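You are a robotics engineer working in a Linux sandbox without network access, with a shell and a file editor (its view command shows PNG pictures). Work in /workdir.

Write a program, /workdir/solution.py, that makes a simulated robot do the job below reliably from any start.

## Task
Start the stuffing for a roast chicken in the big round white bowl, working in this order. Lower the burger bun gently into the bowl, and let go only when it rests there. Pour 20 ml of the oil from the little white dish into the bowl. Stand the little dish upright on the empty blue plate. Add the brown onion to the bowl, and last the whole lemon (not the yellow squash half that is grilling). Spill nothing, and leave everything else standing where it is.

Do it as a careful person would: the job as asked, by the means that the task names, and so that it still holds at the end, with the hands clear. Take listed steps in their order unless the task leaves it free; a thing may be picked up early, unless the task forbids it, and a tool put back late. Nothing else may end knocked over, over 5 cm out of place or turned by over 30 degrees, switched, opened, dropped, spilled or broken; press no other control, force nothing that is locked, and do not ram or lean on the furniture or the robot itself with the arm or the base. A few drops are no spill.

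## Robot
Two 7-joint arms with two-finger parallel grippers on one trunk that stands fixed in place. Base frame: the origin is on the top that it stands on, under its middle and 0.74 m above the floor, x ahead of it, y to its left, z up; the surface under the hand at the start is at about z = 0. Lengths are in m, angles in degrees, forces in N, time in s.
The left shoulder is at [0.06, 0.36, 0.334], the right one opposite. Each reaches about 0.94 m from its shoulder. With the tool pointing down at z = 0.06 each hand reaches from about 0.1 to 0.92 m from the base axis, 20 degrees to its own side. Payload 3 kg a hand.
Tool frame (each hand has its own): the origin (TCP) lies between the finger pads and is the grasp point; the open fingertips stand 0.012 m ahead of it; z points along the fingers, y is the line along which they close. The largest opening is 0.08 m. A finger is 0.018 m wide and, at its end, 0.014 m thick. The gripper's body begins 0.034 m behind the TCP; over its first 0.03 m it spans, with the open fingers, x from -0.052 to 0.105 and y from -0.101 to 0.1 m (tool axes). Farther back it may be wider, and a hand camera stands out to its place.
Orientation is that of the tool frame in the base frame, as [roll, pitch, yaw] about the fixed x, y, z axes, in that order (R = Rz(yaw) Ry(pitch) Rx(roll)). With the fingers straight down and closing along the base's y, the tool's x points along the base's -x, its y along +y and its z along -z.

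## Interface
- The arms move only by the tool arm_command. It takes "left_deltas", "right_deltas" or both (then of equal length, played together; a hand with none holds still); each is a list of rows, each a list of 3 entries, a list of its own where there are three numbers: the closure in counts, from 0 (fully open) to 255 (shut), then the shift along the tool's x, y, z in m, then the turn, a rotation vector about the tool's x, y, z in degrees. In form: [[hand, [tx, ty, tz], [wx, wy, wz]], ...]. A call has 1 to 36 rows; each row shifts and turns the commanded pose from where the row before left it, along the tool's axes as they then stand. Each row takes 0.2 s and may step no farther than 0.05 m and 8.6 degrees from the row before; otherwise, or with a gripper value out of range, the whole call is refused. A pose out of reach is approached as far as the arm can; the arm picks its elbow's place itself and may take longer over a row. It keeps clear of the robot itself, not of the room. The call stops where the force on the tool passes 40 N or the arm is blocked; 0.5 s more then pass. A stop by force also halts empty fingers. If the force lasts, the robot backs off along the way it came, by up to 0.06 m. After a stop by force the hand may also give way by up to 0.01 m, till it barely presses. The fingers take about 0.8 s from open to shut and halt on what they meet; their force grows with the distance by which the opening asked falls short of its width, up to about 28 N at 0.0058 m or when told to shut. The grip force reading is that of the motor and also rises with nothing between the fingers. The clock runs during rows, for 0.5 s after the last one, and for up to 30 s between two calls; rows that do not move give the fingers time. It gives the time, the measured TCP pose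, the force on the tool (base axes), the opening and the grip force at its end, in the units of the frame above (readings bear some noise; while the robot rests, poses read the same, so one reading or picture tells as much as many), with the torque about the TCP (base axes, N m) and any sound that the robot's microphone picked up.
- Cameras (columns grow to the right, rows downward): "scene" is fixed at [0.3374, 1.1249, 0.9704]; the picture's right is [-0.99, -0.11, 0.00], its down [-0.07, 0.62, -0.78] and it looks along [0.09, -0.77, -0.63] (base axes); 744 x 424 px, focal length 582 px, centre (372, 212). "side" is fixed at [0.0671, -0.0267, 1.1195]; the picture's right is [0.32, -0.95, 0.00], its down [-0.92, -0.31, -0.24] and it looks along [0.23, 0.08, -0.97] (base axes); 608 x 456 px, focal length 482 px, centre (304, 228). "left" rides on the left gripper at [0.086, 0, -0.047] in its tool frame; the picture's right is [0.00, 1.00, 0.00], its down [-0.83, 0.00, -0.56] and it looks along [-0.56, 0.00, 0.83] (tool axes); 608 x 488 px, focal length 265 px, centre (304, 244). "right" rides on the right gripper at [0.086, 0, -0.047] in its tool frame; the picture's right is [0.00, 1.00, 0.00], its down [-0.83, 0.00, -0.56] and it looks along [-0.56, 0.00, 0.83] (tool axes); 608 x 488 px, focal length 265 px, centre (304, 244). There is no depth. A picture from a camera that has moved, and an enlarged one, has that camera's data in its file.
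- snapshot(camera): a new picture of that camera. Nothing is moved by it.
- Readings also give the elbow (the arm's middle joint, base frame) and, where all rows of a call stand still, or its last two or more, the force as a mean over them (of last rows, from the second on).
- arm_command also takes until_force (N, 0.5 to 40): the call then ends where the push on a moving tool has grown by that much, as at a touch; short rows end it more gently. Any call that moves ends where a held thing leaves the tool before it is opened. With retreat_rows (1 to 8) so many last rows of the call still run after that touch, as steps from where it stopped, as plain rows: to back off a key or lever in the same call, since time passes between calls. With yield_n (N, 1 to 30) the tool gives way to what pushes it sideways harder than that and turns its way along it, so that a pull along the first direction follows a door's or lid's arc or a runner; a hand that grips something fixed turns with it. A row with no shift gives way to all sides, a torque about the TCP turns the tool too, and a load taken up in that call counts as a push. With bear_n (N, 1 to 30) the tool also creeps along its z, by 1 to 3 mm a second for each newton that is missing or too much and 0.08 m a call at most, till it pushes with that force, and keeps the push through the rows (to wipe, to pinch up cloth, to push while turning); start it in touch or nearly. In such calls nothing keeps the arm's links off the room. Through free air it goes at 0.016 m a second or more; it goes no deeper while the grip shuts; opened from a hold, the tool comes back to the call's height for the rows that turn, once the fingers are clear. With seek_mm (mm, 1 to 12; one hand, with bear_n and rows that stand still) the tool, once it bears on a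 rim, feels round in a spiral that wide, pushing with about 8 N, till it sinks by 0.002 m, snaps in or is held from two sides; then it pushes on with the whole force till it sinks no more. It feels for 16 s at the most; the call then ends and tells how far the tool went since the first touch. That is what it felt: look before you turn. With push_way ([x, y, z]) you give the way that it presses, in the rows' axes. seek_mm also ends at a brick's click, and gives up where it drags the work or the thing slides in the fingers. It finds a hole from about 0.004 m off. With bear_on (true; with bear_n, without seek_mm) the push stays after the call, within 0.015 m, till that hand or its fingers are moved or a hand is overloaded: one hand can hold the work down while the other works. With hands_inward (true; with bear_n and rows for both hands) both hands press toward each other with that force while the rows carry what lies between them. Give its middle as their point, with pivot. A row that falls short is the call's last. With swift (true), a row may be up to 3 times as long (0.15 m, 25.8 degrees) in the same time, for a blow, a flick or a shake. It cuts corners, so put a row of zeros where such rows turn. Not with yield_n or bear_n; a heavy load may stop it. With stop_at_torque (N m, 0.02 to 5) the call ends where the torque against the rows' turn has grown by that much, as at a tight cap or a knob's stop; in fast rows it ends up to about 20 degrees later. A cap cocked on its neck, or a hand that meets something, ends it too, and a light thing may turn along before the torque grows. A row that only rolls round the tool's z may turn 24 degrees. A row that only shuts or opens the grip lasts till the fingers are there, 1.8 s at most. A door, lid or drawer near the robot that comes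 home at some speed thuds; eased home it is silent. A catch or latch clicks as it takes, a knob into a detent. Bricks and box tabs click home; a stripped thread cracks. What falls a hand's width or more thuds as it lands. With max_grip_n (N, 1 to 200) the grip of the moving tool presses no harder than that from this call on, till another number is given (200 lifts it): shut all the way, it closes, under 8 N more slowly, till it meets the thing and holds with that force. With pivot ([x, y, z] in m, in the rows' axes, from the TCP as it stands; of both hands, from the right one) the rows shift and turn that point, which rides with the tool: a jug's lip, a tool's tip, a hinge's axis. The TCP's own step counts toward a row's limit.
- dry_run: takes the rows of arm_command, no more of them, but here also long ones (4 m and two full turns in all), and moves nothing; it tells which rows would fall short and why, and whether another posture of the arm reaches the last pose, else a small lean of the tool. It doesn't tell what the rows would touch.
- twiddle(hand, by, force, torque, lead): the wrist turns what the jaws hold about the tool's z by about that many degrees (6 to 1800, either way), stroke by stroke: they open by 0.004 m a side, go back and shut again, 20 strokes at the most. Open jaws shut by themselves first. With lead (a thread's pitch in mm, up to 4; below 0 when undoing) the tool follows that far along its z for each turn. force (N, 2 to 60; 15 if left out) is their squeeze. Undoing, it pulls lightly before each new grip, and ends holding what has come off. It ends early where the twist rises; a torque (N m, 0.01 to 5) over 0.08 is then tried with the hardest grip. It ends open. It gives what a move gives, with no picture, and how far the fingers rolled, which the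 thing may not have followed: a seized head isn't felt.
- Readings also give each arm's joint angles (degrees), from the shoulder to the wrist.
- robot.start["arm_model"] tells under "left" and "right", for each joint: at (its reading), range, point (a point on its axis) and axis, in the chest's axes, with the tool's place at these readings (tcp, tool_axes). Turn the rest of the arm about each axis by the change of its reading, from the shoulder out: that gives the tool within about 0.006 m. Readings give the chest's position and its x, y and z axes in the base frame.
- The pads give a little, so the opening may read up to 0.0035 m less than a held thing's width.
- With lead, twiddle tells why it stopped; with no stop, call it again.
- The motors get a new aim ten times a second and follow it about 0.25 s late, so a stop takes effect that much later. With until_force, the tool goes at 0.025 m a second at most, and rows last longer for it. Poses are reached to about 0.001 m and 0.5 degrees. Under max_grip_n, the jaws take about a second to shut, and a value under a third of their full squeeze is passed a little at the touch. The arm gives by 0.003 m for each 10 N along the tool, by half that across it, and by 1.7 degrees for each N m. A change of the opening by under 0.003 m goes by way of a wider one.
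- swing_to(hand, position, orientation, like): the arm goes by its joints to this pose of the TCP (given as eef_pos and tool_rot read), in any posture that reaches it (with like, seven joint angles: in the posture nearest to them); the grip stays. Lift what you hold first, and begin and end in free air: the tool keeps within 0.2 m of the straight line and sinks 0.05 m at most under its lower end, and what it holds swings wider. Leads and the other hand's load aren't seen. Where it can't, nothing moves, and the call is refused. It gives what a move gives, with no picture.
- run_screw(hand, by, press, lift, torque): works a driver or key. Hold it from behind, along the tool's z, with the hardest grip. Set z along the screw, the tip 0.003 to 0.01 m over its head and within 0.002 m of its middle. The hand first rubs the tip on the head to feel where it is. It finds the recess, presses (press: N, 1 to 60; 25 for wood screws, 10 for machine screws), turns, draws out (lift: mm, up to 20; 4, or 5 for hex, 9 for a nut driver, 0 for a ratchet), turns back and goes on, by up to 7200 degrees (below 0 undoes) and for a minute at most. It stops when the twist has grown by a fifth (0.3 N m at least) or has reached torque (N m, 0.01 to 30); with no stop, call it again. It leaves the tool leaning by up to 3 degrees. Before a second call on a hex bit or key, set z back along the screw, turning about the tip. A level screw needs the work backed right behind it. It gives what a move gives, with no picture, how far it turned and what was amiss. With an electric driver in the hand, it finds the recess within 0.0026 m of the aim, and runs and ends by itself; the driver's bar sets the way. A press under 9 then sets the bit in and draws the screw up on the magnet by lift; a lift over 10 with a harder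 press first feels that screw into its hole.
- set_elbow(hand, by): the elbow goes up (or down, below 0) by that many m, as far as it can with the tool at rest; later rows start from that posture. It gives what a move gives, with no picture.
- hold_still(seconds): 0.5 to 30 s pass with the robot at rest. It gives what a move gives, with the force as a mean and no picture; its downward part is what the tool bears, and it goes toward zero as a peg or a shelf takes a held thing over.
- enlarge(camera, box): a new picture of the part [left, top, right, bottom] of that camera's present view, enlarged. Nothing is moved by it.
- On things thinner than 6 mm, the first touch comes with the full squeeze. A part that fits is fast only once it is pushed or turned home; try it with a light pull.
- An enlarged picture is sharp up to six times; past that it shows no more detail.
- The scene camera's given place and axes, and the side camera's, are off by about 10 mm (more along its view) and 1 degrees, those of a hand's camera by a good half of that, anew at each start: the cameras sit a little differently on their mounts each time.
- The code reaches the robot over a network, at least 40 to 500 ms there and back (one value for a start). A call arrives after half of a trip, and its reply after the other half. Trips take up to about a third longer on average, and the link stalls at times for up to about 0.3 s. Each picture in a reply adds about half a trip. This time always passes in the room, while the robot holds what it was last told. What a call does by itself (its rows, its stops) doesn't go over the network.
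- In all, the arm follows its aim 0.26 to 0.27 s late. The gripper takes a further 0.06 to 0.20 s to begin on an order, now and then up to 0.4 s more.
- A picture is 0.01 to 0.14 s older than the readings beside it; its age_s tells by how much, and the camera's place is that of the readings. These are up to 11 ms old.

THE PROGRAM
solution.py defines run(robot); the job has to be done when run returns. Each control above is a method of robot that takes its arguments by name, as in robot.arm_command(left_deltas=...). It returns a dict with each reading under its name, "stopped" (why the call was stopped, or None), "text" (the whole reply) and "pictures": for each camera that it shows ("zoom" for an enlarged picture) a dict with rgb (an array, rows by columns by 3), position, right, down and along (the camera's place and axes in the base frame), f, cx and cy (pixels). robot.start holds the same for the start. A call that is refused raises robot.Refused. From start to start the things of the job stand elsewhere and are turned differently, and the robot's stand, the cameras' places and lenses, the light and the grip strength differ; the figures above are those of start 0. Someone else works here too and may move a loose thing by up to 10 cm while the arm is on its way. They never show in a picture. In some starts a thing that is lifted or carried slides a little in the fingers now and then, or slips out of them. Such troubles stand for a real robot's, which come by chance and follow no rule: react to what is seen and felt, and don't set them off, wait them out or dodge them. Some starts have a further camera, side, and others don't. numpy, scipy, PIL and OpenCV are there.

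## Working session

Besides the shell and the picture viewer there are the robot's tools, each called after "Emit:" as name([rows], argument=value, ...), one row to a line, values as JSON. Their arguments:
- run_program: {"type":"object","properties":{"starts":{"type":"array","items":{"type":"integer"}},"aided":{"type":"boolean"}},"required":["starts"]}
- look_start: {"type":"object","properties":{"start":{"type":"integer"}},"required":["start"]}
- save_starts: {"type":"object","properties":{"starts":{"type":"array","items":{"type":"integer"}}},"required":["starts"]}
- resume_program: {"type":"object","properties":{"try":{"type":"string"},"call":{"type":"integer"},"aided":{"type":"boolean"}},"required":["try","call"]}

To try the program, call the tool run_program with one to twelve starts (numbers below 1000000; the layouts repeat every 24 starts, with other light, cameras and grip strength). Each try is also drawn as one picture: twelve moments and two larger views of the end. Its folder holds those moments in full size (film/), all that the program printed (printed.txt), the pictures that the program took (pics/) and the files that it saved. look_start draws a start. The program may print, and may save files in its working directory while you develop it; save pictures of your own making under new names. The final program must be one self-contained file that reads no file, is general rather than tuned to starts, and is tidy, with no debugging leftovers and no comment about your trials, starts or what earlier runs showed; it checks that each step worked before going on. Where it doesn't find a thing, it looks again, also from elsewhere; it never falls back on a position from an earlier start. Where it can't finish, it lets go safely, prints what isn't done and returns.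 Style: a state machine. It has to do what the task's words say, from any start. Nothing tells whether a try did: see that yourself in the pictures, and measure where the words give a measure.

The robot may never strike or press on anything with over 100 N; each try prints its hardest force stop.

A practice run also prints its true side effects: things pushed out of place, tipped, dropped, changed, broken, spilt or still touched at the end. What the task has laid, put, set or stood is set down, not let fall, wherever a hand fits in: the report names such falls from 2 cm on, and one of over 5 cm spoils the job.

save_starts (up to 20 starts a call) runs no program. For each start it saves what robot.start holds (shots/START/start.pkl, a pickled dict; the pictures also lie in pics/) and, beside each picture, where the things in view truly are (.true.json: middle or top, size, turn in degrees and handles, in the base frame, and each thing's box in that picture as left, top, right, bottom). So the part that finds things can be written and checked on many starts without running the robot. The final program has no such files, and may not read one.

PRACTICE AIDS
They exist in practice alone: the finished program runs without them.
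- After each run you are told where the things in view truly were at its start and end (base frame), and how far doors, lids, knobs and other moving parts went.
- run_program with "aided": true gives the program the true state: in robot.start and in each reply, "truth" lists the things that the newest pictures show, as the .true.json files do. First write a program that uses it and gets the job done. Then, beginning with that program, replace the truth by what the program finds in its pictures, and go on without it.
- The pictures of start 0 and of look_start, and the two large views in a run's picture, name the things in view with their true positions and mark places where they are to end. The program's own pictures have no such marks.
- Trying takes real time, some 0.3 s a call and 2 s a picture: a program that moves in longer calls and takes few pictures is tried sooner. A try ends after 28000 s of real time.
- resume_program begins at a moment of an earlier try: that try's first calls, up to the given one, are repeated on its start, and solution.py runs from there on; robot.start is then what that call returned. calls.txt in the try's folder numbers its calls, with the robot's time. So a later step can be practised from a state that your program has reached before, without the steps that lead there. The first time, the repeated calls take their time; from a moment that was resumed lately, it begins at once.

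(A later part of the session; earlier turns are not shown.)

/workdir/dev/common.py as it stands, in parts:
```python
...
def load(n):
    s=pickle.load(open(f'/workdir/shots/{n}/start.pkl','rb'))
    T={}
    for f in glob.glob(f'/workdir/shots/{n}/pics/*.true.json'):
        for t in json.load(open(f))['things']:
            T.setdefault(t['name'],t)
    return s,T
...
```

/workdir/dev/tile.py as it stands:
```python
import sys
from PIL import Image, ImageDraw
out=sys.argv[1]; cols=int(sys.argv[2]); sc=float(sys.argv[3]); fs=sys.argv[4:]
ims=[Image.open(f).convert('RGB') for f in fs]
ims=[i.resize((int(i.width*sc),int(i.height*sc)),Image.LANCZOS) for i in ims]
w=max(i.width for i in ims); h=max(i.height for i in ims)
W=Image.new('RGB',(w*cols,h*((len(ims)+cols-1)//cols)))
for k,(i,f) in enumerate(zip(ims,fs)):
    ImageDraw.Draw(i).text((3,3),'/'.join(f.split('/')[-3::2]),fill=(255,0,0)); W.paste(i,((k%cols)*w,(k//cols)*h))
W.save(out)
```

View /workdir/start0/pics/000_side.png

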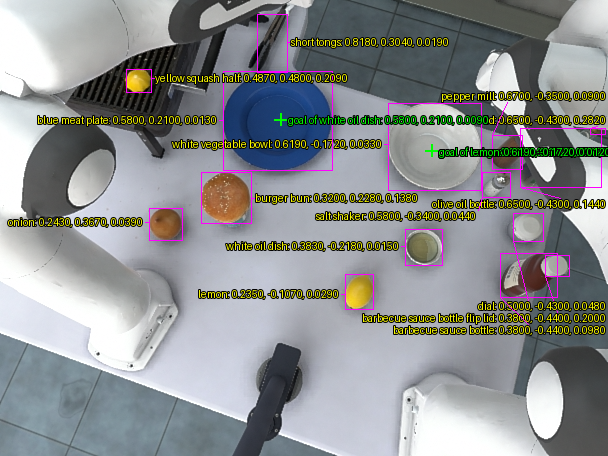

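View /workdir/dev/sheet_side0.png

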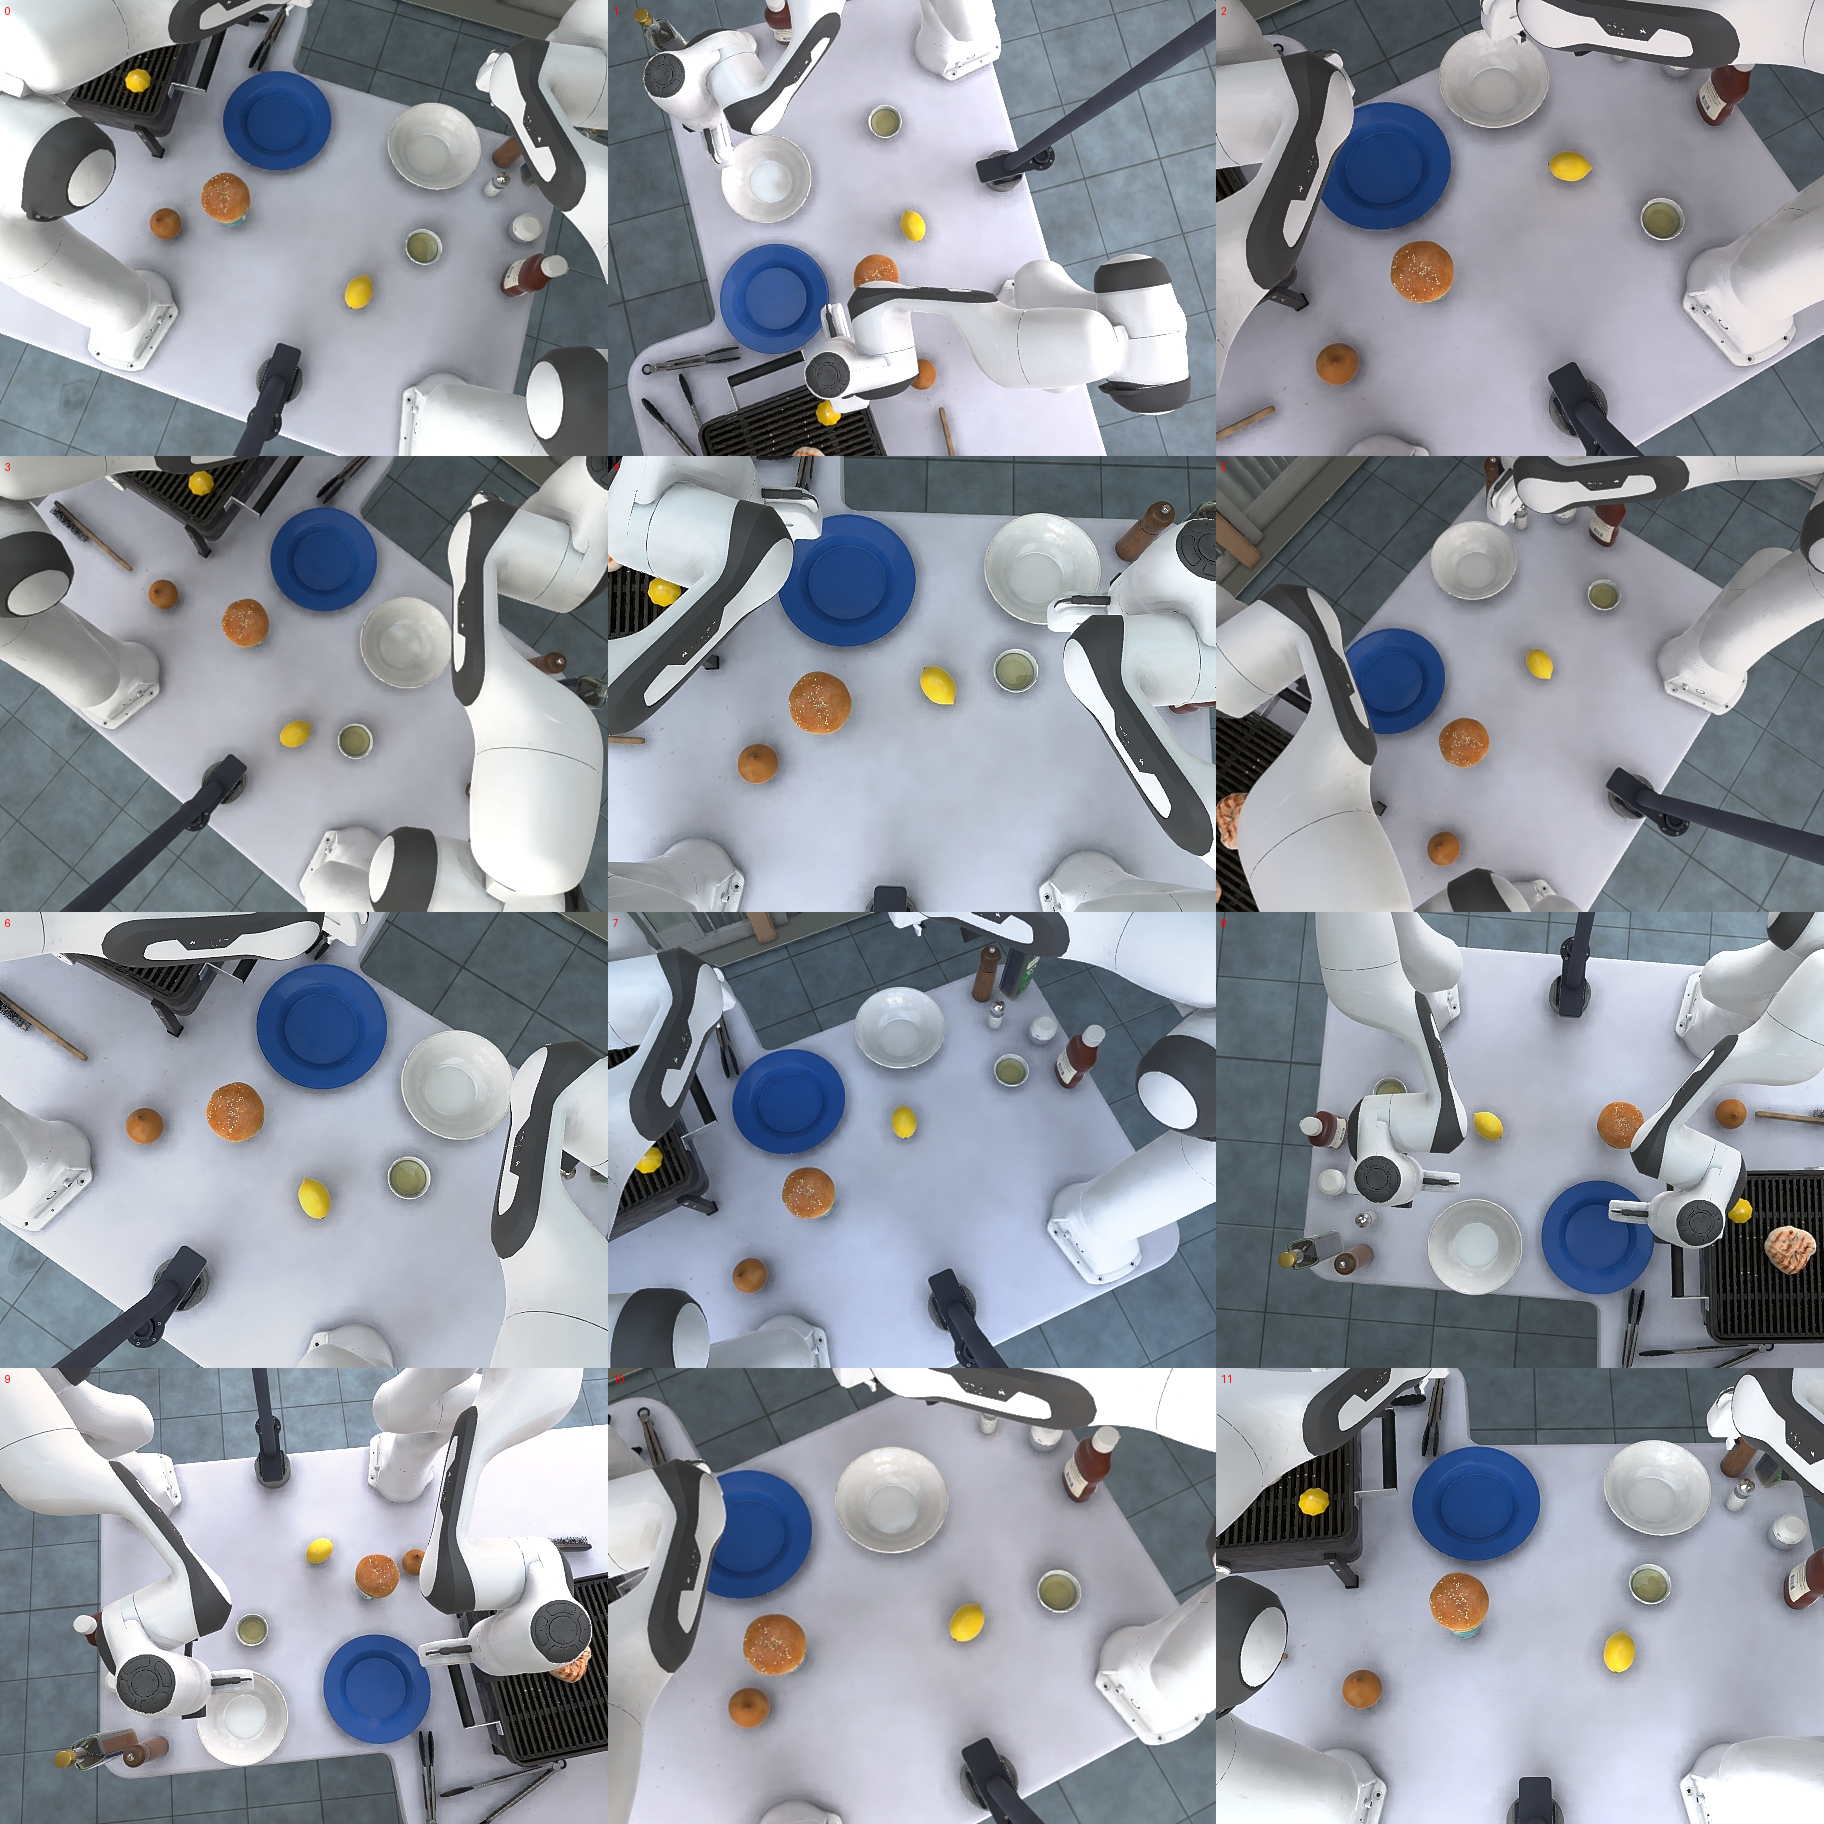

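```bash
cd /workdir && python3 - <<'E'
import sys; sys.path.insert(0,'dev')
from common import *
for n in range(24):
    s,T=load(n)
    f=lambda k: ('%5.2f %5.2f'%tuple(T[k]['centre'][:2])) if k in T else '  --    -- '
    print('%2d'%n,'bun',f('burger bun'),'bowl',f('white vegetable bowl'),'dish',f('white oil dish'),'lem',f('lemon'),'oni',f('onion'),'plate',f('blue meat plate'), 'L',np.round(s['left_eef_pos'],2),'R',np.round(s['right_eef_pos'],2))
s,T=load(0)
for k,t in T.items(): print(k,t['centre'],t.get('size'),t.get('yaw'),t.get('corners'))
E
```

```text
 0 bun  0.32  0.23 bowl  0.62 -0.17 dish  0.38 -0.22 lem  0.23 -0.11 oni  0.24  0.37 plate  0.58  0.21 L [0.65 0.25 0.35] R [ 0.58 -0.26  0.36]
 1 bun  0.37  0.18 bowl  0.57 -0.13 dish  0.25 -0.20 lem  0.26  0.08 oni  0.33  0.43 plate  0.63  0.16 L [0.45 0.31 0.3 ] R [ 0.58 -0.2   0.32]
 2 bun  0.32  0.13 bowl  0.63 -0.16 dish  0.22 -0.32 lem  0.40 -0.21 oni  0.27  0.34 plate  0.58  0.11 L [0.53 0.19 0.36] R [ 0.52 -0.21  0.34]
 3 bun  0.32  0.18 bowl  0.53 -0.13 dish  0.27 -0.18 lem  0.20 -0.06 oni  0.26  0.41 plate  0.58  0.16 L [0.64 0.27 0.36] R [ 0.64 -0.15  0.38]
 4 bun  0.37  0.13 bowl  0.65 -0.26 dish  0.46 -0.22 lem  0.43 -0.07 oni  0.27  0.25 plate  0.63  0.11 L [0.56 0.2  0.36] R [ 0.47 -0.3   0.31]
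 5 bun  0.37  0.13 bowl  0.65 -0.26 dish  0.33 -0.38 lem  0.36 -0.14 oni  0.28  0.34 plate  0.63  0.11 L [0.64 0.21 0.38] R [ 0.53 -0.32  0.32]
 6 bun  0.32  0.08 bowl  0.61 -0.23 dish  0.41 -0.26 lem  0.28 -0.12 oni  0.21  0.24 plate  0.58  0.06 L [0.61 0.13 0.32] R [ 0.56 -0.37  0.35]
 7 bun  0.32  0.18 bowl  0.63 -0.15 dish  0.43 -0.36 lem  0.42 -0.07 oni  0.23  0.37 plate  0.58  0.16 L [0.59 0.24 0.39] R [ 0.62 -0.24  0.39]
 8 bun  0.32  0.13 bowl  0.62 -0.18 dish  0.28 -0.41 lem  0.34 -0.17 oni  0.26  0.41 plate  0.58  0.11 L [0.5  0.18 0.31] R [ 0.47 -0.3   0.32]
 9 bun  0.37  0.23 bowl  0.67 -0.13 dish  0.45 -0.09 lem  0.26  0.10 oni  0.32  0.36 plate  0.63  0.21 L [0.59 0.32 0.37] R [ 0.6  -0.16  0.33]
10 bun  0.37  0.23 bowl  0.55 -0.08 dish  0.25 -0.29 lem  0.27 -0.10 oni  0.31  0.33 plate  0.63  0.21 L [0.55 0.28 0.33] R [ 0.6  -0.13  0.38]
11 bun  0.37  0.13 bowl  0.64 -0.26 dish  0.44 -0.24 lem  0.30 -0.17 oni  0.24  0.32 plate  0.63  0.11 L [0.65 0.22 0.36] R [ 0.55 -0.35  0.35]
12 bun  0.32  0.13 bowl  0.56 -0.18 dish  0.33 -0.34 lem  0.29 -0.20 oni  0.28  0.24 plate  0.58  0.11 L [0.57 0.19 0.38] R [ 0.57 -0.35  0.37]
13 bun  0.32  0.13 bowl  0.64 -0.19 dish  0.21 -0.30 lem  0.38 -0.22 oni  0.17  0.23 plate  0.58  0.11 L [0.58 0.1  0.4 ] R [ 0.45 -0.26  0.33]
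14 bun  0.37  0.13 bowl  0.65 -0.23 dish  0.46 -0.26 lem  0.42 -0.07 oni  0.28  0.34 plate  0.63  0.11 L [0.57 0.15 0.4 ] R [ 0.57 -0.35  0.38]
15 bun  0.37  0.23 bowl  0.65 -0.12 dish  0.28 -0.42 lem  0.35  0.14 oni  0.34  0.42 plate  0.63  0.21 L [0.53 0.27 0.29] R [ 0.6  -0.2   0.31]
16 bun  0.32  0.18 bowl  0.58 -0.12 dish  0.37 -0.08 lem  0.39 -0.21 oni  0.20  0.23 plate  0.58  0.16 L [0.6  0.24 0.37] R [ 0.56 -0.18  0.31]
17 bun  0.37  0.03 bowl  0.61 -0.33 dish  0.34 -0.50 lem  0.36 -0.28 oni  0.23  0.30 plate  0.63  0.01 L [0.55 0.09 0.31] R [ 0.43 -0.43  0.33]
18 bun  0.37  0.13 bowl  0.54 -0.16 dish  0.34 -0.41 lem  0.29 -0.25 oni  0.25  0.39 plate  0.63  0.11 L [0.54 0.21 0.36] R [ 0.52 -0.27  0.35]
19 bun  0.37  0.03 bowl  0.67 -0.31 dish  0.44 -0.30 lem  0.28 -0.26 oni  0.23  0.26 plate  0.63  0.01 L [0.54 0.09 0.38] R [ 0.45 -0.36  0.4 ]
20 bun  0.32  0.08 bowl  0.52 -0.26 dish  0.26 -0.28 lem  0.30 -0.12 oni  0.25  0.27 plate  0.58  0.06 L [0.48 0.07 0.38] R [ 0.51 -0.29  0.39]
21 bun  0.32  0.18 bowl  0.58 -0.10 dish  0.44 -0.28 lem  0.28 -0.21 oni  0.21  0.35 plate  0.58  0.16 L [0.6  0.3  0.39] R [ 0.64 -0.2   0.31]
22 bun  0.37  0.03 bowl  0.60 -0.27 dish  0.24 -0.57 lem  0.35 -0.28 oni  0.24  0.18 plate  0.63  0.01 L [0.55 0.07 0.34] R [ 0.46 -0.49  0.3 ]
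23 bun  0.37  0.23 bowl  0.69 -0.09 dish  0.39 -0.26 lem  0.43 -0.01 oni  0.23  0.32 plate  0.63  0.21 L [0.53 0.25 0.39] R [ 0.66 -0.16  0.4 ]
burger bun [0.32, 0.228, 0.138] None None [[0.371, 0.243, 0.146], [0.299, 0.276, 0.143], [0.269, 0.213, 0.144], [0.324, 0.176, 0.143]]
white vegetable bowl [0.619, -0.172, 0.033] [0.22, 0.214, 0.066] 170.0 None
white oil dish [0.383, -0.218, 0.015] [0.085, 0.083, 0.03] -55.0 None
blue meat plate [0.58, 0.21, 0.013] [0.27, 0.266, 0.025] -90.0 None
onion [0.243, 0.367, 0.039] [0.073, 0.073, 0.077] 179.0 None
lemon [0.235, -0.107, 0.029] None None [[0.28, -0.113, 0.026], [0.235, -0.078, 0.031], [0.195, -0.1, 0.031], [0.236, -0.136, 0.032]]
lid [0.65, -0.43, 0.282] [0.033, 0.033, 0.02] -70.0 None
olive oil bottle [0.65, -0.43, 0.144] [0.062, 0.062, 0.288] -70.0 None
pepper mill [0.67, -0.35, 0.09] [0.056, 0.056, 0.18] -90.0 None
barbecue sauce bottle flip lid [0.38, -0.44, 0.2] None None None
yellow squash half [0.487, 0.48, 0.209] [0.053, 0.053, 0.02] -90.0 None
salt shaker [0.58, -0.34, 0.044] [0.042, 0.042, 0.088] -90.0 None
dial [0.5, -0.43, 0.048] None None None
thick chicken breast [0.558, 0.585, 0.216] None None [[0.608, 0.579, 0.22], [0.54, 0.638, 0.212], [0.511, 0.579, 0.218], [0.553, 0.534, 0.219]]
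short tongs [0.818, 0.304, 0.019] [0.245, 0.034, 0.037] 175.0 None
barbecue sauce bottle [0.38, -0.44, 0.098] [0.082, 0.052, 0.195] -10.0 None
```

```bash
cd /workdir && python3 dev/tile.py dev/v.png 3 1 shots/0/pics/000_right.png shots/1/pics/000_left.png shots/2/pics/000_right.png shots/7/pics/000_left.png shots/9/pics/000_right.png shots/13/pics/000_right.png; cat shots/0/pics/000_right.json; cat runs/011_start9/calls.txt | head -30
```

```text
{"position": [0.4969, -0.2616, 0.4078], "right": [0.0011, 1.0, -0.0019], "down": [0.8259, 0.0001, 0.5638], "along": [0.5638, -0.0022, -0.8259], "f": 265.3, "cx": 304.0, "cy": 244.0, "age_s": 0.022}1 1.9 s arm_command
2 3.9 s arm_command
3 4.2 s snapshot
4 4.6 s enlarge
5 6.1 s arm_command
6 6.4 s snapshot
7 8.4 s arm_command
8 8.7 s snapshot
9 10.2 s arm_command
10 10.5 s snapshot
11 13.5 s arm_command
12 13.7 s snapshot
13 16.1 s arm_command
14 18.2 s arm_command
15 20.4 s arm_command
16 22.6 s arm_command
17 28.4 s hold_still
18 28.7 s snapshot
```

View /workdir/dev/v.png

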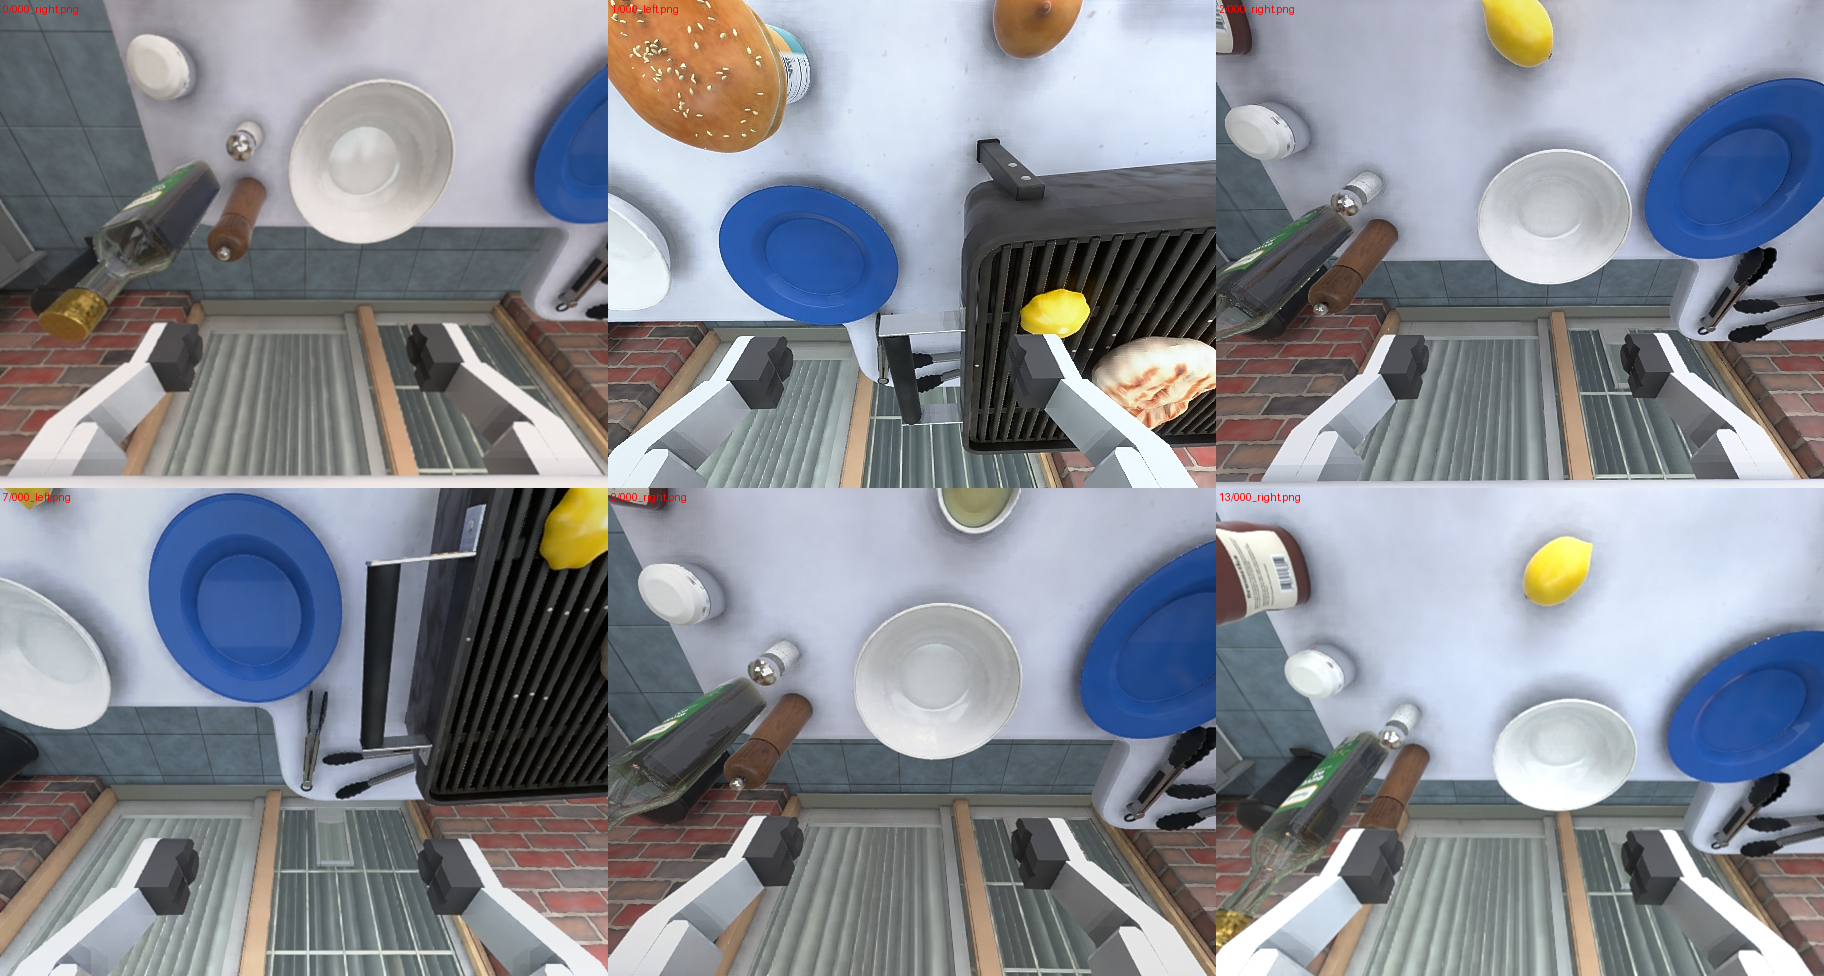

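```bash
mkdir -p /workdir/dev/src && cd /workdir && cat > dev/src/a_head.py <<'E'
"""Start the stuffing: bun into the bowl, 20 ml of oil, dish onto the plate, then onion and lemon.

A pose is [x, y, z, yaw, pitch, roll] of the tool; with all three angles zero the fingers point
straight down and close along the base's y. Lengths are in m, angles in degrees.
"""
import cv2
import numpy as np
from scipy import ndimage
from scipy.optimize import least_squares
from scipy.spatial.transform import Rotation

HANDS = ("left", "right")
UP = np.array([0.0, 0.0, 1.0])
DOWNWARD = np.diag([-1.0, 1.0, -1.0])
WIDEST = 0.08

E
cat > dev/src/b_geom.py <<'E'

# ---------------------------------------------------------------- geometry

def heading(degrees):
    """Level unit vector(s) at these angles from the base's x."""
    angle = np.radians(degrees)
    return np.stack([np.cos(angle), np.sin(angle), np.zeros_like(angle)], -1)


def bearing(vector):
    return np.degrees(np.arctan2(vector[..., 1], vector[..., 0]))


def wrap(degrees):
    return (degrees + 180.0) % 360.0 - 180.0


def length(vector):
    return np.linalg.norm(vector, axis=-1)


def apart(a, b):
    """Distance seen from above."""
    return length(np.asarray(a)[..., :2] - np.asarray(b)[..., :2])


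def axes(pose):
    """The tool's axes, as the columns of a matrix, for one pose or many."""
    angles = np.reshape(pose[..., 3:], (-1, 3))
    turn = Rotation.from_euler("ZYX", angles, degrees=True).as_matrix()
    return (turn @ DOWNWARD).reshape(pose.shape[:-1] + (3, 3))


def leaning(point, toward, lean, side):
    """Pose that leans from straight down toward a bearing, one finger above the other."""
    return np.r_[point, toward - 90.0 * side, 0.0, lean * side]


def shifted(pose, by):
    return np.r_[pose[:3] + by, pose[3:]]


def at_height(pose, z):
    return np.r_[pose[:2], z, pose[3:]]


def backed(pose, by):
    return shifted(pose, -by * axes(pose)[:, 2])


class Arm:
    """One arm: its kinematics, its latest readings and what it was last told."""

    def __init__(self, start, name):
        model, chest = start["arm_model"][name], np.array(start["chest position"])
        self.name = name
        self.rest = np.radians(model["at"])
        self.low, self.high = np.radians(model["range"]).T
        self.pivots = np.array(model["point"]) + chest
        self.hinges = np.array(model["axis"]) / length(np.array(model["axis"]))[:, None]
        self.rest_tcp = np.array(model["tcp"]) + chest
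        self.rest_axes = np.array(model["tool_axes"]).T
        self.shoulder = self.pivots[0]
        self.inward = -np.sign(self.shoulder[1])
        self.opening = WIDEST
        self.read(start)
        self.aim = self.pose

    def read(self, reply):
        turn = Rotation.from_euler("xyz", reply[self.name + "_tool_rot"], degrees=True)
        angles = Rotation.from_matrix(turn.as_matrix() @ DOWNWARD).as_euler("ZYX", degrees=True)
        self.pose = self.unwound(np.r_[reply[self.name + "_eef_pos"], angles])
        self.joints = np.radians(reply[self.name + "_joint angles"])
        self.gap = reply[self.name + "_finger_gap"]

    def unwound(self, pose):
        """The same pose(s), with the yaw counted within the turn that the wrist can make."""
        pose = np.array(pose, float)
        middle = bearing(pose[..., :3] - self.shoulder) + 45.0 * self.inward
        pose[..., 3] = middle + wrap(pose[..., 3] - middle)
        return pose

    def around(self, swing, radius, z, twist=0.0, pitch=0.0):
        """Pose given about the shoulder; swing and twist count toward the other arm."""
        point = self.shoulder + radius * heading(swing * self.inward)
        return np.r_[point[:2], z, (swing + twist) * self.inward, pitch, 0.0]

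    def between(self, a, b, shares):
        """Poses on the way from a to b, which curves round the shoulder as the arm does."""
        a, b, shares = a[..., None, :], b[..., None, :], np.asarray(shares)[:, None]
        way = a + shares * (b - a)
        from_a, from_b = a[..., :3] - self.shoulder, b[..., :3] - self.shoulder
        swing = bearing(from_a) + shares[:, 0] * (bearing(from_b) - bearing(from_a))
        radius = length(from_a[..., :2]) + shares[:, 0] * (length(from_b[..., :2]) - length(from_a[..., :2]))
        way[..., :2] = (self.shoulder + radius[..., None] * heading(swing))[..., :2]
        return way

    def forward(self, joints):
        """TCP, tool axes, joint points and joint axes for each row of joint angles."""
        turn, shift = np.tile(np.eye(3), (len(joints), 1, 1)), np.zeros((len(joints), 3))
        points, hinges = [], []
        for k, (pivot, hinge) in enumerate(zip(self.pivots, self.hinges)):
            points.append(turn @ pivot + shift)
            hinges.append(turn @ hinge)
            turn = turn @ Rotation.from_rotvec(np.outer(joints[:, k] - self.rest[k], hinge)).as_matrix()
            shift = points[-1] - turn @ pivot
        return turn @ self.rest_tcp + shift, turn @ self.rest_axes, np.stack(points, 1), np.stack(hinges, 1)

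    def follow(self, joints, poses, rounds=4):
        """Joint angles that reach the poses from the given ones, and by how much they miss."""
        wanted = axes(poses)
        middle, half = (self.low + self.high) / 2, (self.high - self.low) / 2
        for k in range(rounds + 1):
            tcp, tool, points, hinges = self.forward(joints)
            twist = Rotation.from_matrix(wanted @ tool.transpose(0, 2, 1)).as_rotvec()
            error = np.concatenate([poses[:, :3] - tcp, 0.3 * twist], 1)
            if k == rounds:
                return joints, length(error), points
            effect = np.concatenate([np.cross(hinges, tcp[:, None] - points), 0.3 * hinges], 2)
            ease = -0.1 * ((joints - middle) / half) ** 5 * (k < rounds - 2)
            left = error - np.einsum("nji,nj->ni", effect, ease)
            gain = np.linalg.solve(effect.transpose(0, 2, 1) @ effect + 2e-4 * np.eye(6), left[..., None])
            step = ease + (effect @ gain)[..., 0]
            step *= np.minimum(1.0, 0.35 / (np.abs(step).max(1, keepdims=True) + 1e-9))
            joints = np.clip(joints + step, self.low, self.high)

    def rows(self, start, poses, opening, stride, twist, eased=False):
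        """Rows for arm_command that lead from start through the poses."""
        closure = int(round(255 * (1 - np.clip(opening / WIDEST, 0, 1))))
        way = start[None]
        for pose in poses:
            fine = self.between(way[-1], pose, np.linspace(0, 1, 21))
            turns = Rotation.from_matrix(axes(fine))
            need = 20 * max(length(np.diff(fine[:, :3], axis=0)).max() / stride,
                            np.degrees((turns[:-1].inv() * turns[1:]).magnitude()).max() / twist)
            speeds = np.ones(int(need) + 1)
            if eased:
                speeds = np.r_[0.2, 0.5, 0.8, speeds[3:], 0.8, 0.5, 0.2]
            way = np.r_[way, self.between(way[-1], pose, np.cumsum(speeds) / speeds.sum())]
        turns = Rotation.from_matrix(axes(way))
        shifts = turns[:-1].inv().apply(np.diff(way[:, :3], axis=0))
        twists = (turns[:-1].inv() * turns[1:]).as_rotvec(degrees=True)
        return [[closure, s.tolist(), t.tolist()] for s, t in zip(shifts, twists)]
E
cat > dev/probe_survey.py <<'E'

def run(robot):
    arms={h:Arm(robot.start,h) for h in HANDS}
    def both(t):
        rows={h:arms[h].rows(arms[h].aim,t[h],0.08,0.047,8.0) for h in t}
        n=max(len(r) for r in rows.values())
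        for h in rows: rows[h]+= [[0,[0,0,0],[0,0,0]]]*(n-len(rows[h])); arms[h].aim=t[h][-1]
        r=robot.arm_command(**{h+'_deltas':rows[h] for h in rows})
        for a in arms.values(): a.read(r)
        print(r['t'],r['stopped'],[(np.round(a.pose-a.aim,3).tolist(),np.degrees(a.joints).round().tolist()) for a in arms.values()])
    L,R=arms['left'],arms['right']
    SL=[(15,.58,.46,0,20),(36,.42,.46,0,25),(10,.36,.46,0,15),(-15,.45,.46,0,25)]
    SR=[(0,.58,.46,0,20),(-25,.42,.46,0,25),(15,.36,.46,0,15),(30,.58,.46,0,20)]
    for i,(l,r) in enumerate(zip(SL,SR)):
        t={'left':[L.around(*l)],'right':[R.around(*r)]}
        if i==0: t={h:[at_height(arms[h].aim,.44)]+t[h] for h in t}
        both(t)
        for h in HANDS: robot.snapshot(camera=h)
E
cat dev/src/a_head.py dev/src/b_geom.py dev/probe_survey.py > solution.py
```

```text
(no output)
```

Emit:
run_program(starts=[15,22], aided=true)

```text
start 15: the program ran to its end; ended at 12 s after 12 calls; force stops 0; side effects: none; picture: runs/012_start15/film.png
truly, at the start (base frame, m): burger bun middle [0.37, 0.228, 0.138]; white vegetable bowl middle [0.651, -0.12, 0.033], turned 163.0 degrees; white oil dish middle [0.285, -0.424, 0.015], turned 62.0 degrees; blue meat plate middle [0.63, 0.21, 0.013], turned -90.0 degrees; onion middle [0.338, 0.42, 0.039], turned -7.0 degrees; lemon middle [0.348, 0.143, 0.029]; yellow squash half middle [0.537, 0.48, 0.209], turned -90.0 degrees; lid middle [0.7, -0.43, 0.282], turned -70.0 degrees; drink can middle [0.37, 0.23, 0.058], turned -90.0 degrees; pepper mill middle [0.72, -0.35, 0.09], turned -90.0 degrees; salt shaker middle [0.63, -0.34, 0.044], turned -90.0 degrees; barbecue sauce bottle flip lid middle [0.43, -0.44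, 0.2], turned to -0.0 degrees (shut 0.0, open 150.0); olive oil bottle middle [0.7, -0.43, 0.144], turned -70.0 degrees; thick chicken breast middle [0.608, 0.585, 0.216]; dial middle [0.55, -0.43, 0.048], turned to 0.0 degrees (shut 0.0, open 355.0); barbecue sauce bottle middle [0.43, -0.44, 0.098], turned -10.0 degrees
truly, at the end (base frame, m): burger bun middle [0.37, 0.228, 0.138]; white vegetable bowl middle [0.651, -0.12, 0.033], turned 163.0 degrees; white oil dish middle [0.285, -0.424, 0.015], turned 62.0 degrees; blue meat plate middle [0.63, 0.21, 0.013], turned -90.0 degrees; onion middle [0.338, 0.42, 0.039], turned -7.0 degrees; lemon middle [0.348, 0.143, 0.029]; yellow squash half middle [0.537, 0.48, 0.209], turned -90.0 degrees; thick chicken breast middle [0.608, 0.585, 0.216]; cast iron grate middle [0.615, 0.682, 0.193], turned -85.0 degrees; chicken strip middle [0.598, 0.708, 0.206]; flat chicken breast middle [0.616, 0.791, 0.21]; lid middle [0.7, -0.43, 0.282], turned -70.0 degrees; gas grill middle [0.615, 0.682, 0.103], turned -85.0 degrees
truly, parts that move: barbecue sauce bottle flip lid turns from 0 (shut) to 150 (open) degrees: -0 at the start, -0 to -0 on the way, -0 at the end; dial turns from 0 (shut) to 355 (open) degrees: 0 at the start, 0 to 0 on the way, 0 at the end
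2.6 None [([0.002, 0.002, -0.002, -0.0, -0.0, 0.2], [10.0, 20.0, 7.0, 71.0, -2.0, 110.0, 1.0]), ([0.0, -0.001, -0.003, -0.1, -0.1, -0.0], [2.0, 19.0, -2.0, 72.0, 1.0, 109.0, -0.0])]
5.7 None [([-0.002, -0.0, -0.002, 0.1, 0.1, 0.0], [19.0, -9.0, 16.0, 107.0, 2.0, 107.0, -2.0]), ([0.003, 0.002, -0.002, 0.2, -0.0, 0.1], [-10.0, -8.0, -13.0, 107.0, -1.0, 106.0, 2.0])]
8.2 None [([0.001, -0.0, 0.004, 0.0, -0.2, -0.1], [7.0, -26.0, 2.0, 123.0, 1.0, 97.0, -1.0]), ([-0.002, 0.002, 0.001, -0.1, -0.2, -0.0], [7.0, -26.0, 6.0, 124.0, 2.0, 97.0, -2.0])]
11.2 None [([0.002, -0.001, -0.001, -0.3, -0.1, -0.2], [-5.0, -3.0, -10.0, 101.0, -0.0, 107.0, 0.0]), ([-0.001, -0.003, 0.001, 0.0, -0.0, 0.2], [17.0, 20.0, 16.0, 71.0, -4.0, 110.0, 3.0])]

start 22: the program ran to its end; ended at 11 s after 12 calls; force stops 0; side effects: none; picture: runs/012_start22/film.png
truly, at the start (base frame, m): burger bun middle [0.37, 0.028, 0.138]; white vegetable bowl middle [0.598, -0.267, 0.033], turned 100.0 degrees; white oil dish middle [0.237, -0.571, 0.015], turned -114.0 degrees; blue meat plate middle [0.63, 0.01, 0.013], turned -90.0 degrees; onion middle [0.242, 0.184, 0.039], turned -67.0 degrees; lemon middle [0.354, -0.277, 0.029]; barbecue sauce bottle flip lid middle [0.43, -0.64, 0.2], turned to -0.0 degrees (shut 0.0, open 150.0); yellow squash half middle [0.537, 0.28, 0.209], turned -90.0 degrees; barbecue sauce bottle middle [0.43, -0.64, 0.098], turned -10.0 degrees; lid middle [0.7, -0.63, 0.282], turned -70.0 degrees; dial middle [0.55, -0.63, 0.048], turned to 0.0 degrees (shut 0.0, open 355.0); salt shaker middle [0.63, -0.54, 0.044], turned -90.0 degrees; kitchen timer middle [0.55, -0.63, 0.017], turned -90.0 degrees; olive oil bottle middle [0.7, -0.63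, 0.144], turned -70.0 degrees; thick chicken breast middle [0.608, 0.385, 0.216]; drink can middle [0.37, 0.03, 0.058], turned -90.0 degrees
truly, at the end (base frame, m): burger bun middle [0.37, 0.028, 0.138]; white vegetable bowl middle [0.598, -0.267, 0.033], turned 100.0 degrees; white oil dish middle [0.237, -0.571, 0.015], turned -114.0 degrees; blue meat plate middle [0.63, 0.01, 0.013], turned -90.0 degrees; onion middle [0.242, 0.184, 0.039], turned -67.0 degrees; lemon middle [0.354, -0.277, 0.029]; chicken strip middle [0.598, 0.508, 0.206]; thick chicken breast middle [0.608, 0.385, 0.216]; cast iron grate middle [0.615, 0.482, 0.193], turned -85.0 degrees; flat chicken breast middle [0.616, 0.591, 0.21]; courgette piece middle [0.533, 0.661, 0.21], turned -96.0 degrees; yellow squash half middle [0.537, 0.28, 0.209], turned -90.0 degrees; courgette piece middle [0.589, 0.669, 0.212], turned -82.0 degrees; gas grill middle [0.615, 0.482, 0.103], turned -85.0 degrees; courgette piece middle [0.658, 0.689, 0.21], turned -88.0 degrees; foil drip pan middle [0.62, 0.42, 0.046], turned -85.0 degrees
truly, parts that move: barbecue sauce bottle flip lid turns from 0 (shut) to 150 (open) degrees: -0 at the start, -0 to -0 on the way, -0 at the end; dial turns from 0 (shut) to 355 (open) degrees: 0 at the start, 0 to 0 on the way, 0 at the end
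2.7 None [([-0.0, -0.001, -0.0, 0.2, 0.0, 0.3], [16.0, 20.0, -0.0, 71.0, 0.0, 110.0, 0.0]), ([-0.002, -0.0, 0.0, -0.2, -0.2, -0.1], [-8.0, 19.0, 10.0, 71.0, -3.0, 109.0, 2.0])]
5.0 None [([0.0, -0.0, 0.001, 0.2, -0.2, 0.0], [26.0, -8.0, 10.0, 107.0, 1.0, 107.0, -1.0]), ([-0.0, 0.0, -0.0, 0.1, -0.0, 0.2], [-22.0, -8.0, -3.0, 107.0, -0.0, 107.0, 0.0])]
7.5 None [([0.0, -0.0, -0.001, -0.2, -0.1, -0.0], [13.0, -26.0, -3.0, 124.0, -1.0, 97.0, 1.0]), ([-0.001, 0.0, 0.0, 0.2, -0.1, 0.1], [-5.0, -27.0, 16.0, 124.0, 6.0, 97.0, -7.0])]
10.3 None [([0.001, -0.001, -0.001, 0.0, -0.0, -0.1], [1.0, -3.0, -16.0, 101.0, -0.0, 107.0, 1.0]), ([-0.001, -0.001, 0.0, -0.1, -0.0, 0.1], [8.0, 21.0, 29.0, 71.0, -8.0, 110.0, 6.0])]
```

```bash
cd /workdir; ls runs/012_start15/pics; python3 dev/tile.py dev/v.png 4 0.75 $(ls runs/012_start15/pics/*.png | grep -v 000_) $(ls runs/012_start22/pics/*.png | grep -v 000_)
```

```text
000_left.json
000_left.png
000_right.json
000_right.png
000_scene.json
000_scene.png
000_side.json
000_side.png
002_left.json
002_left.png
003_right.json
003_right.png
006_left.json
006_left.png
007_right.json
007_right.png
009_left.json
009_left.png
010_right.json
010_right.png
013_left.json
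013_left.png
014_right.json
014_right.png
```

View /workdir/dev/v.png

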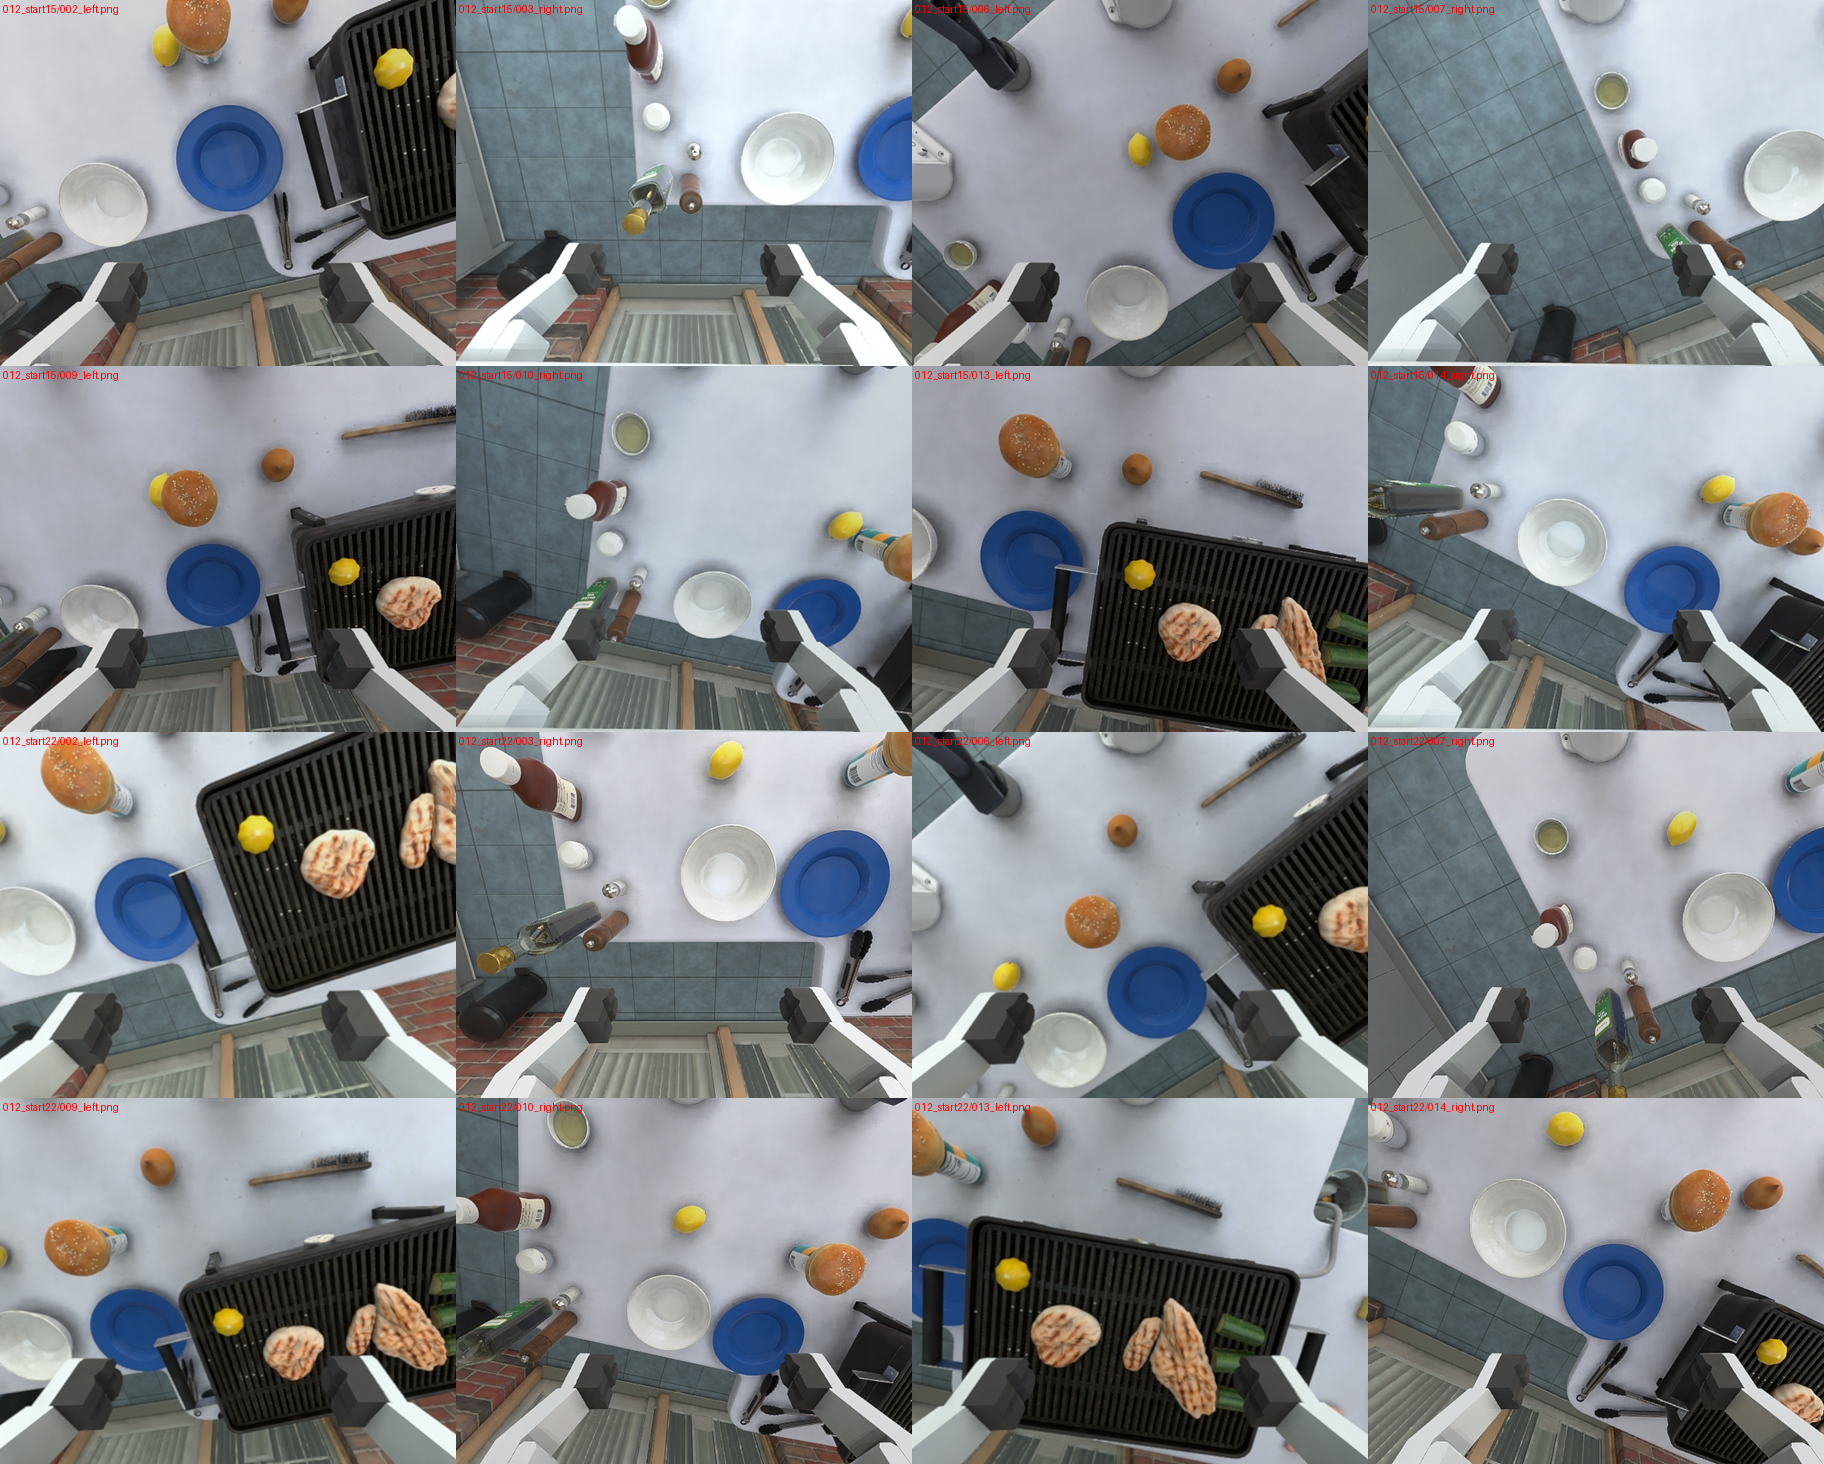

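```bash
cd /workdir && python3 - <<'E'
s=open('dev/probe_survey.py').read()
import re
s=re.sub(r"    SL=.*\n    SR=.*\n","    SL=[(15,.58,.46,0,20),(45,.55,.46,0,25),(30,.38,.46,0,30),(-5,.38,.46,0,30)]\n    SR=[(0,.58,.46,0,20),(-25,.42,.46,0,30),(12,.36,.46,0,30),(35,.58,.46,0,22)]\n",s)
s=re.sub(r"        print\(r\['t'\].*\n","        if r['stopped']: print(r['stopped'])\n",s)
open('dev/probe_survey.py','w').write(s)
E
cat dev/src/a_head.py dev/src/b_geom.py dev/probe_survey.py > solution.py
```

```text
(no output)
```

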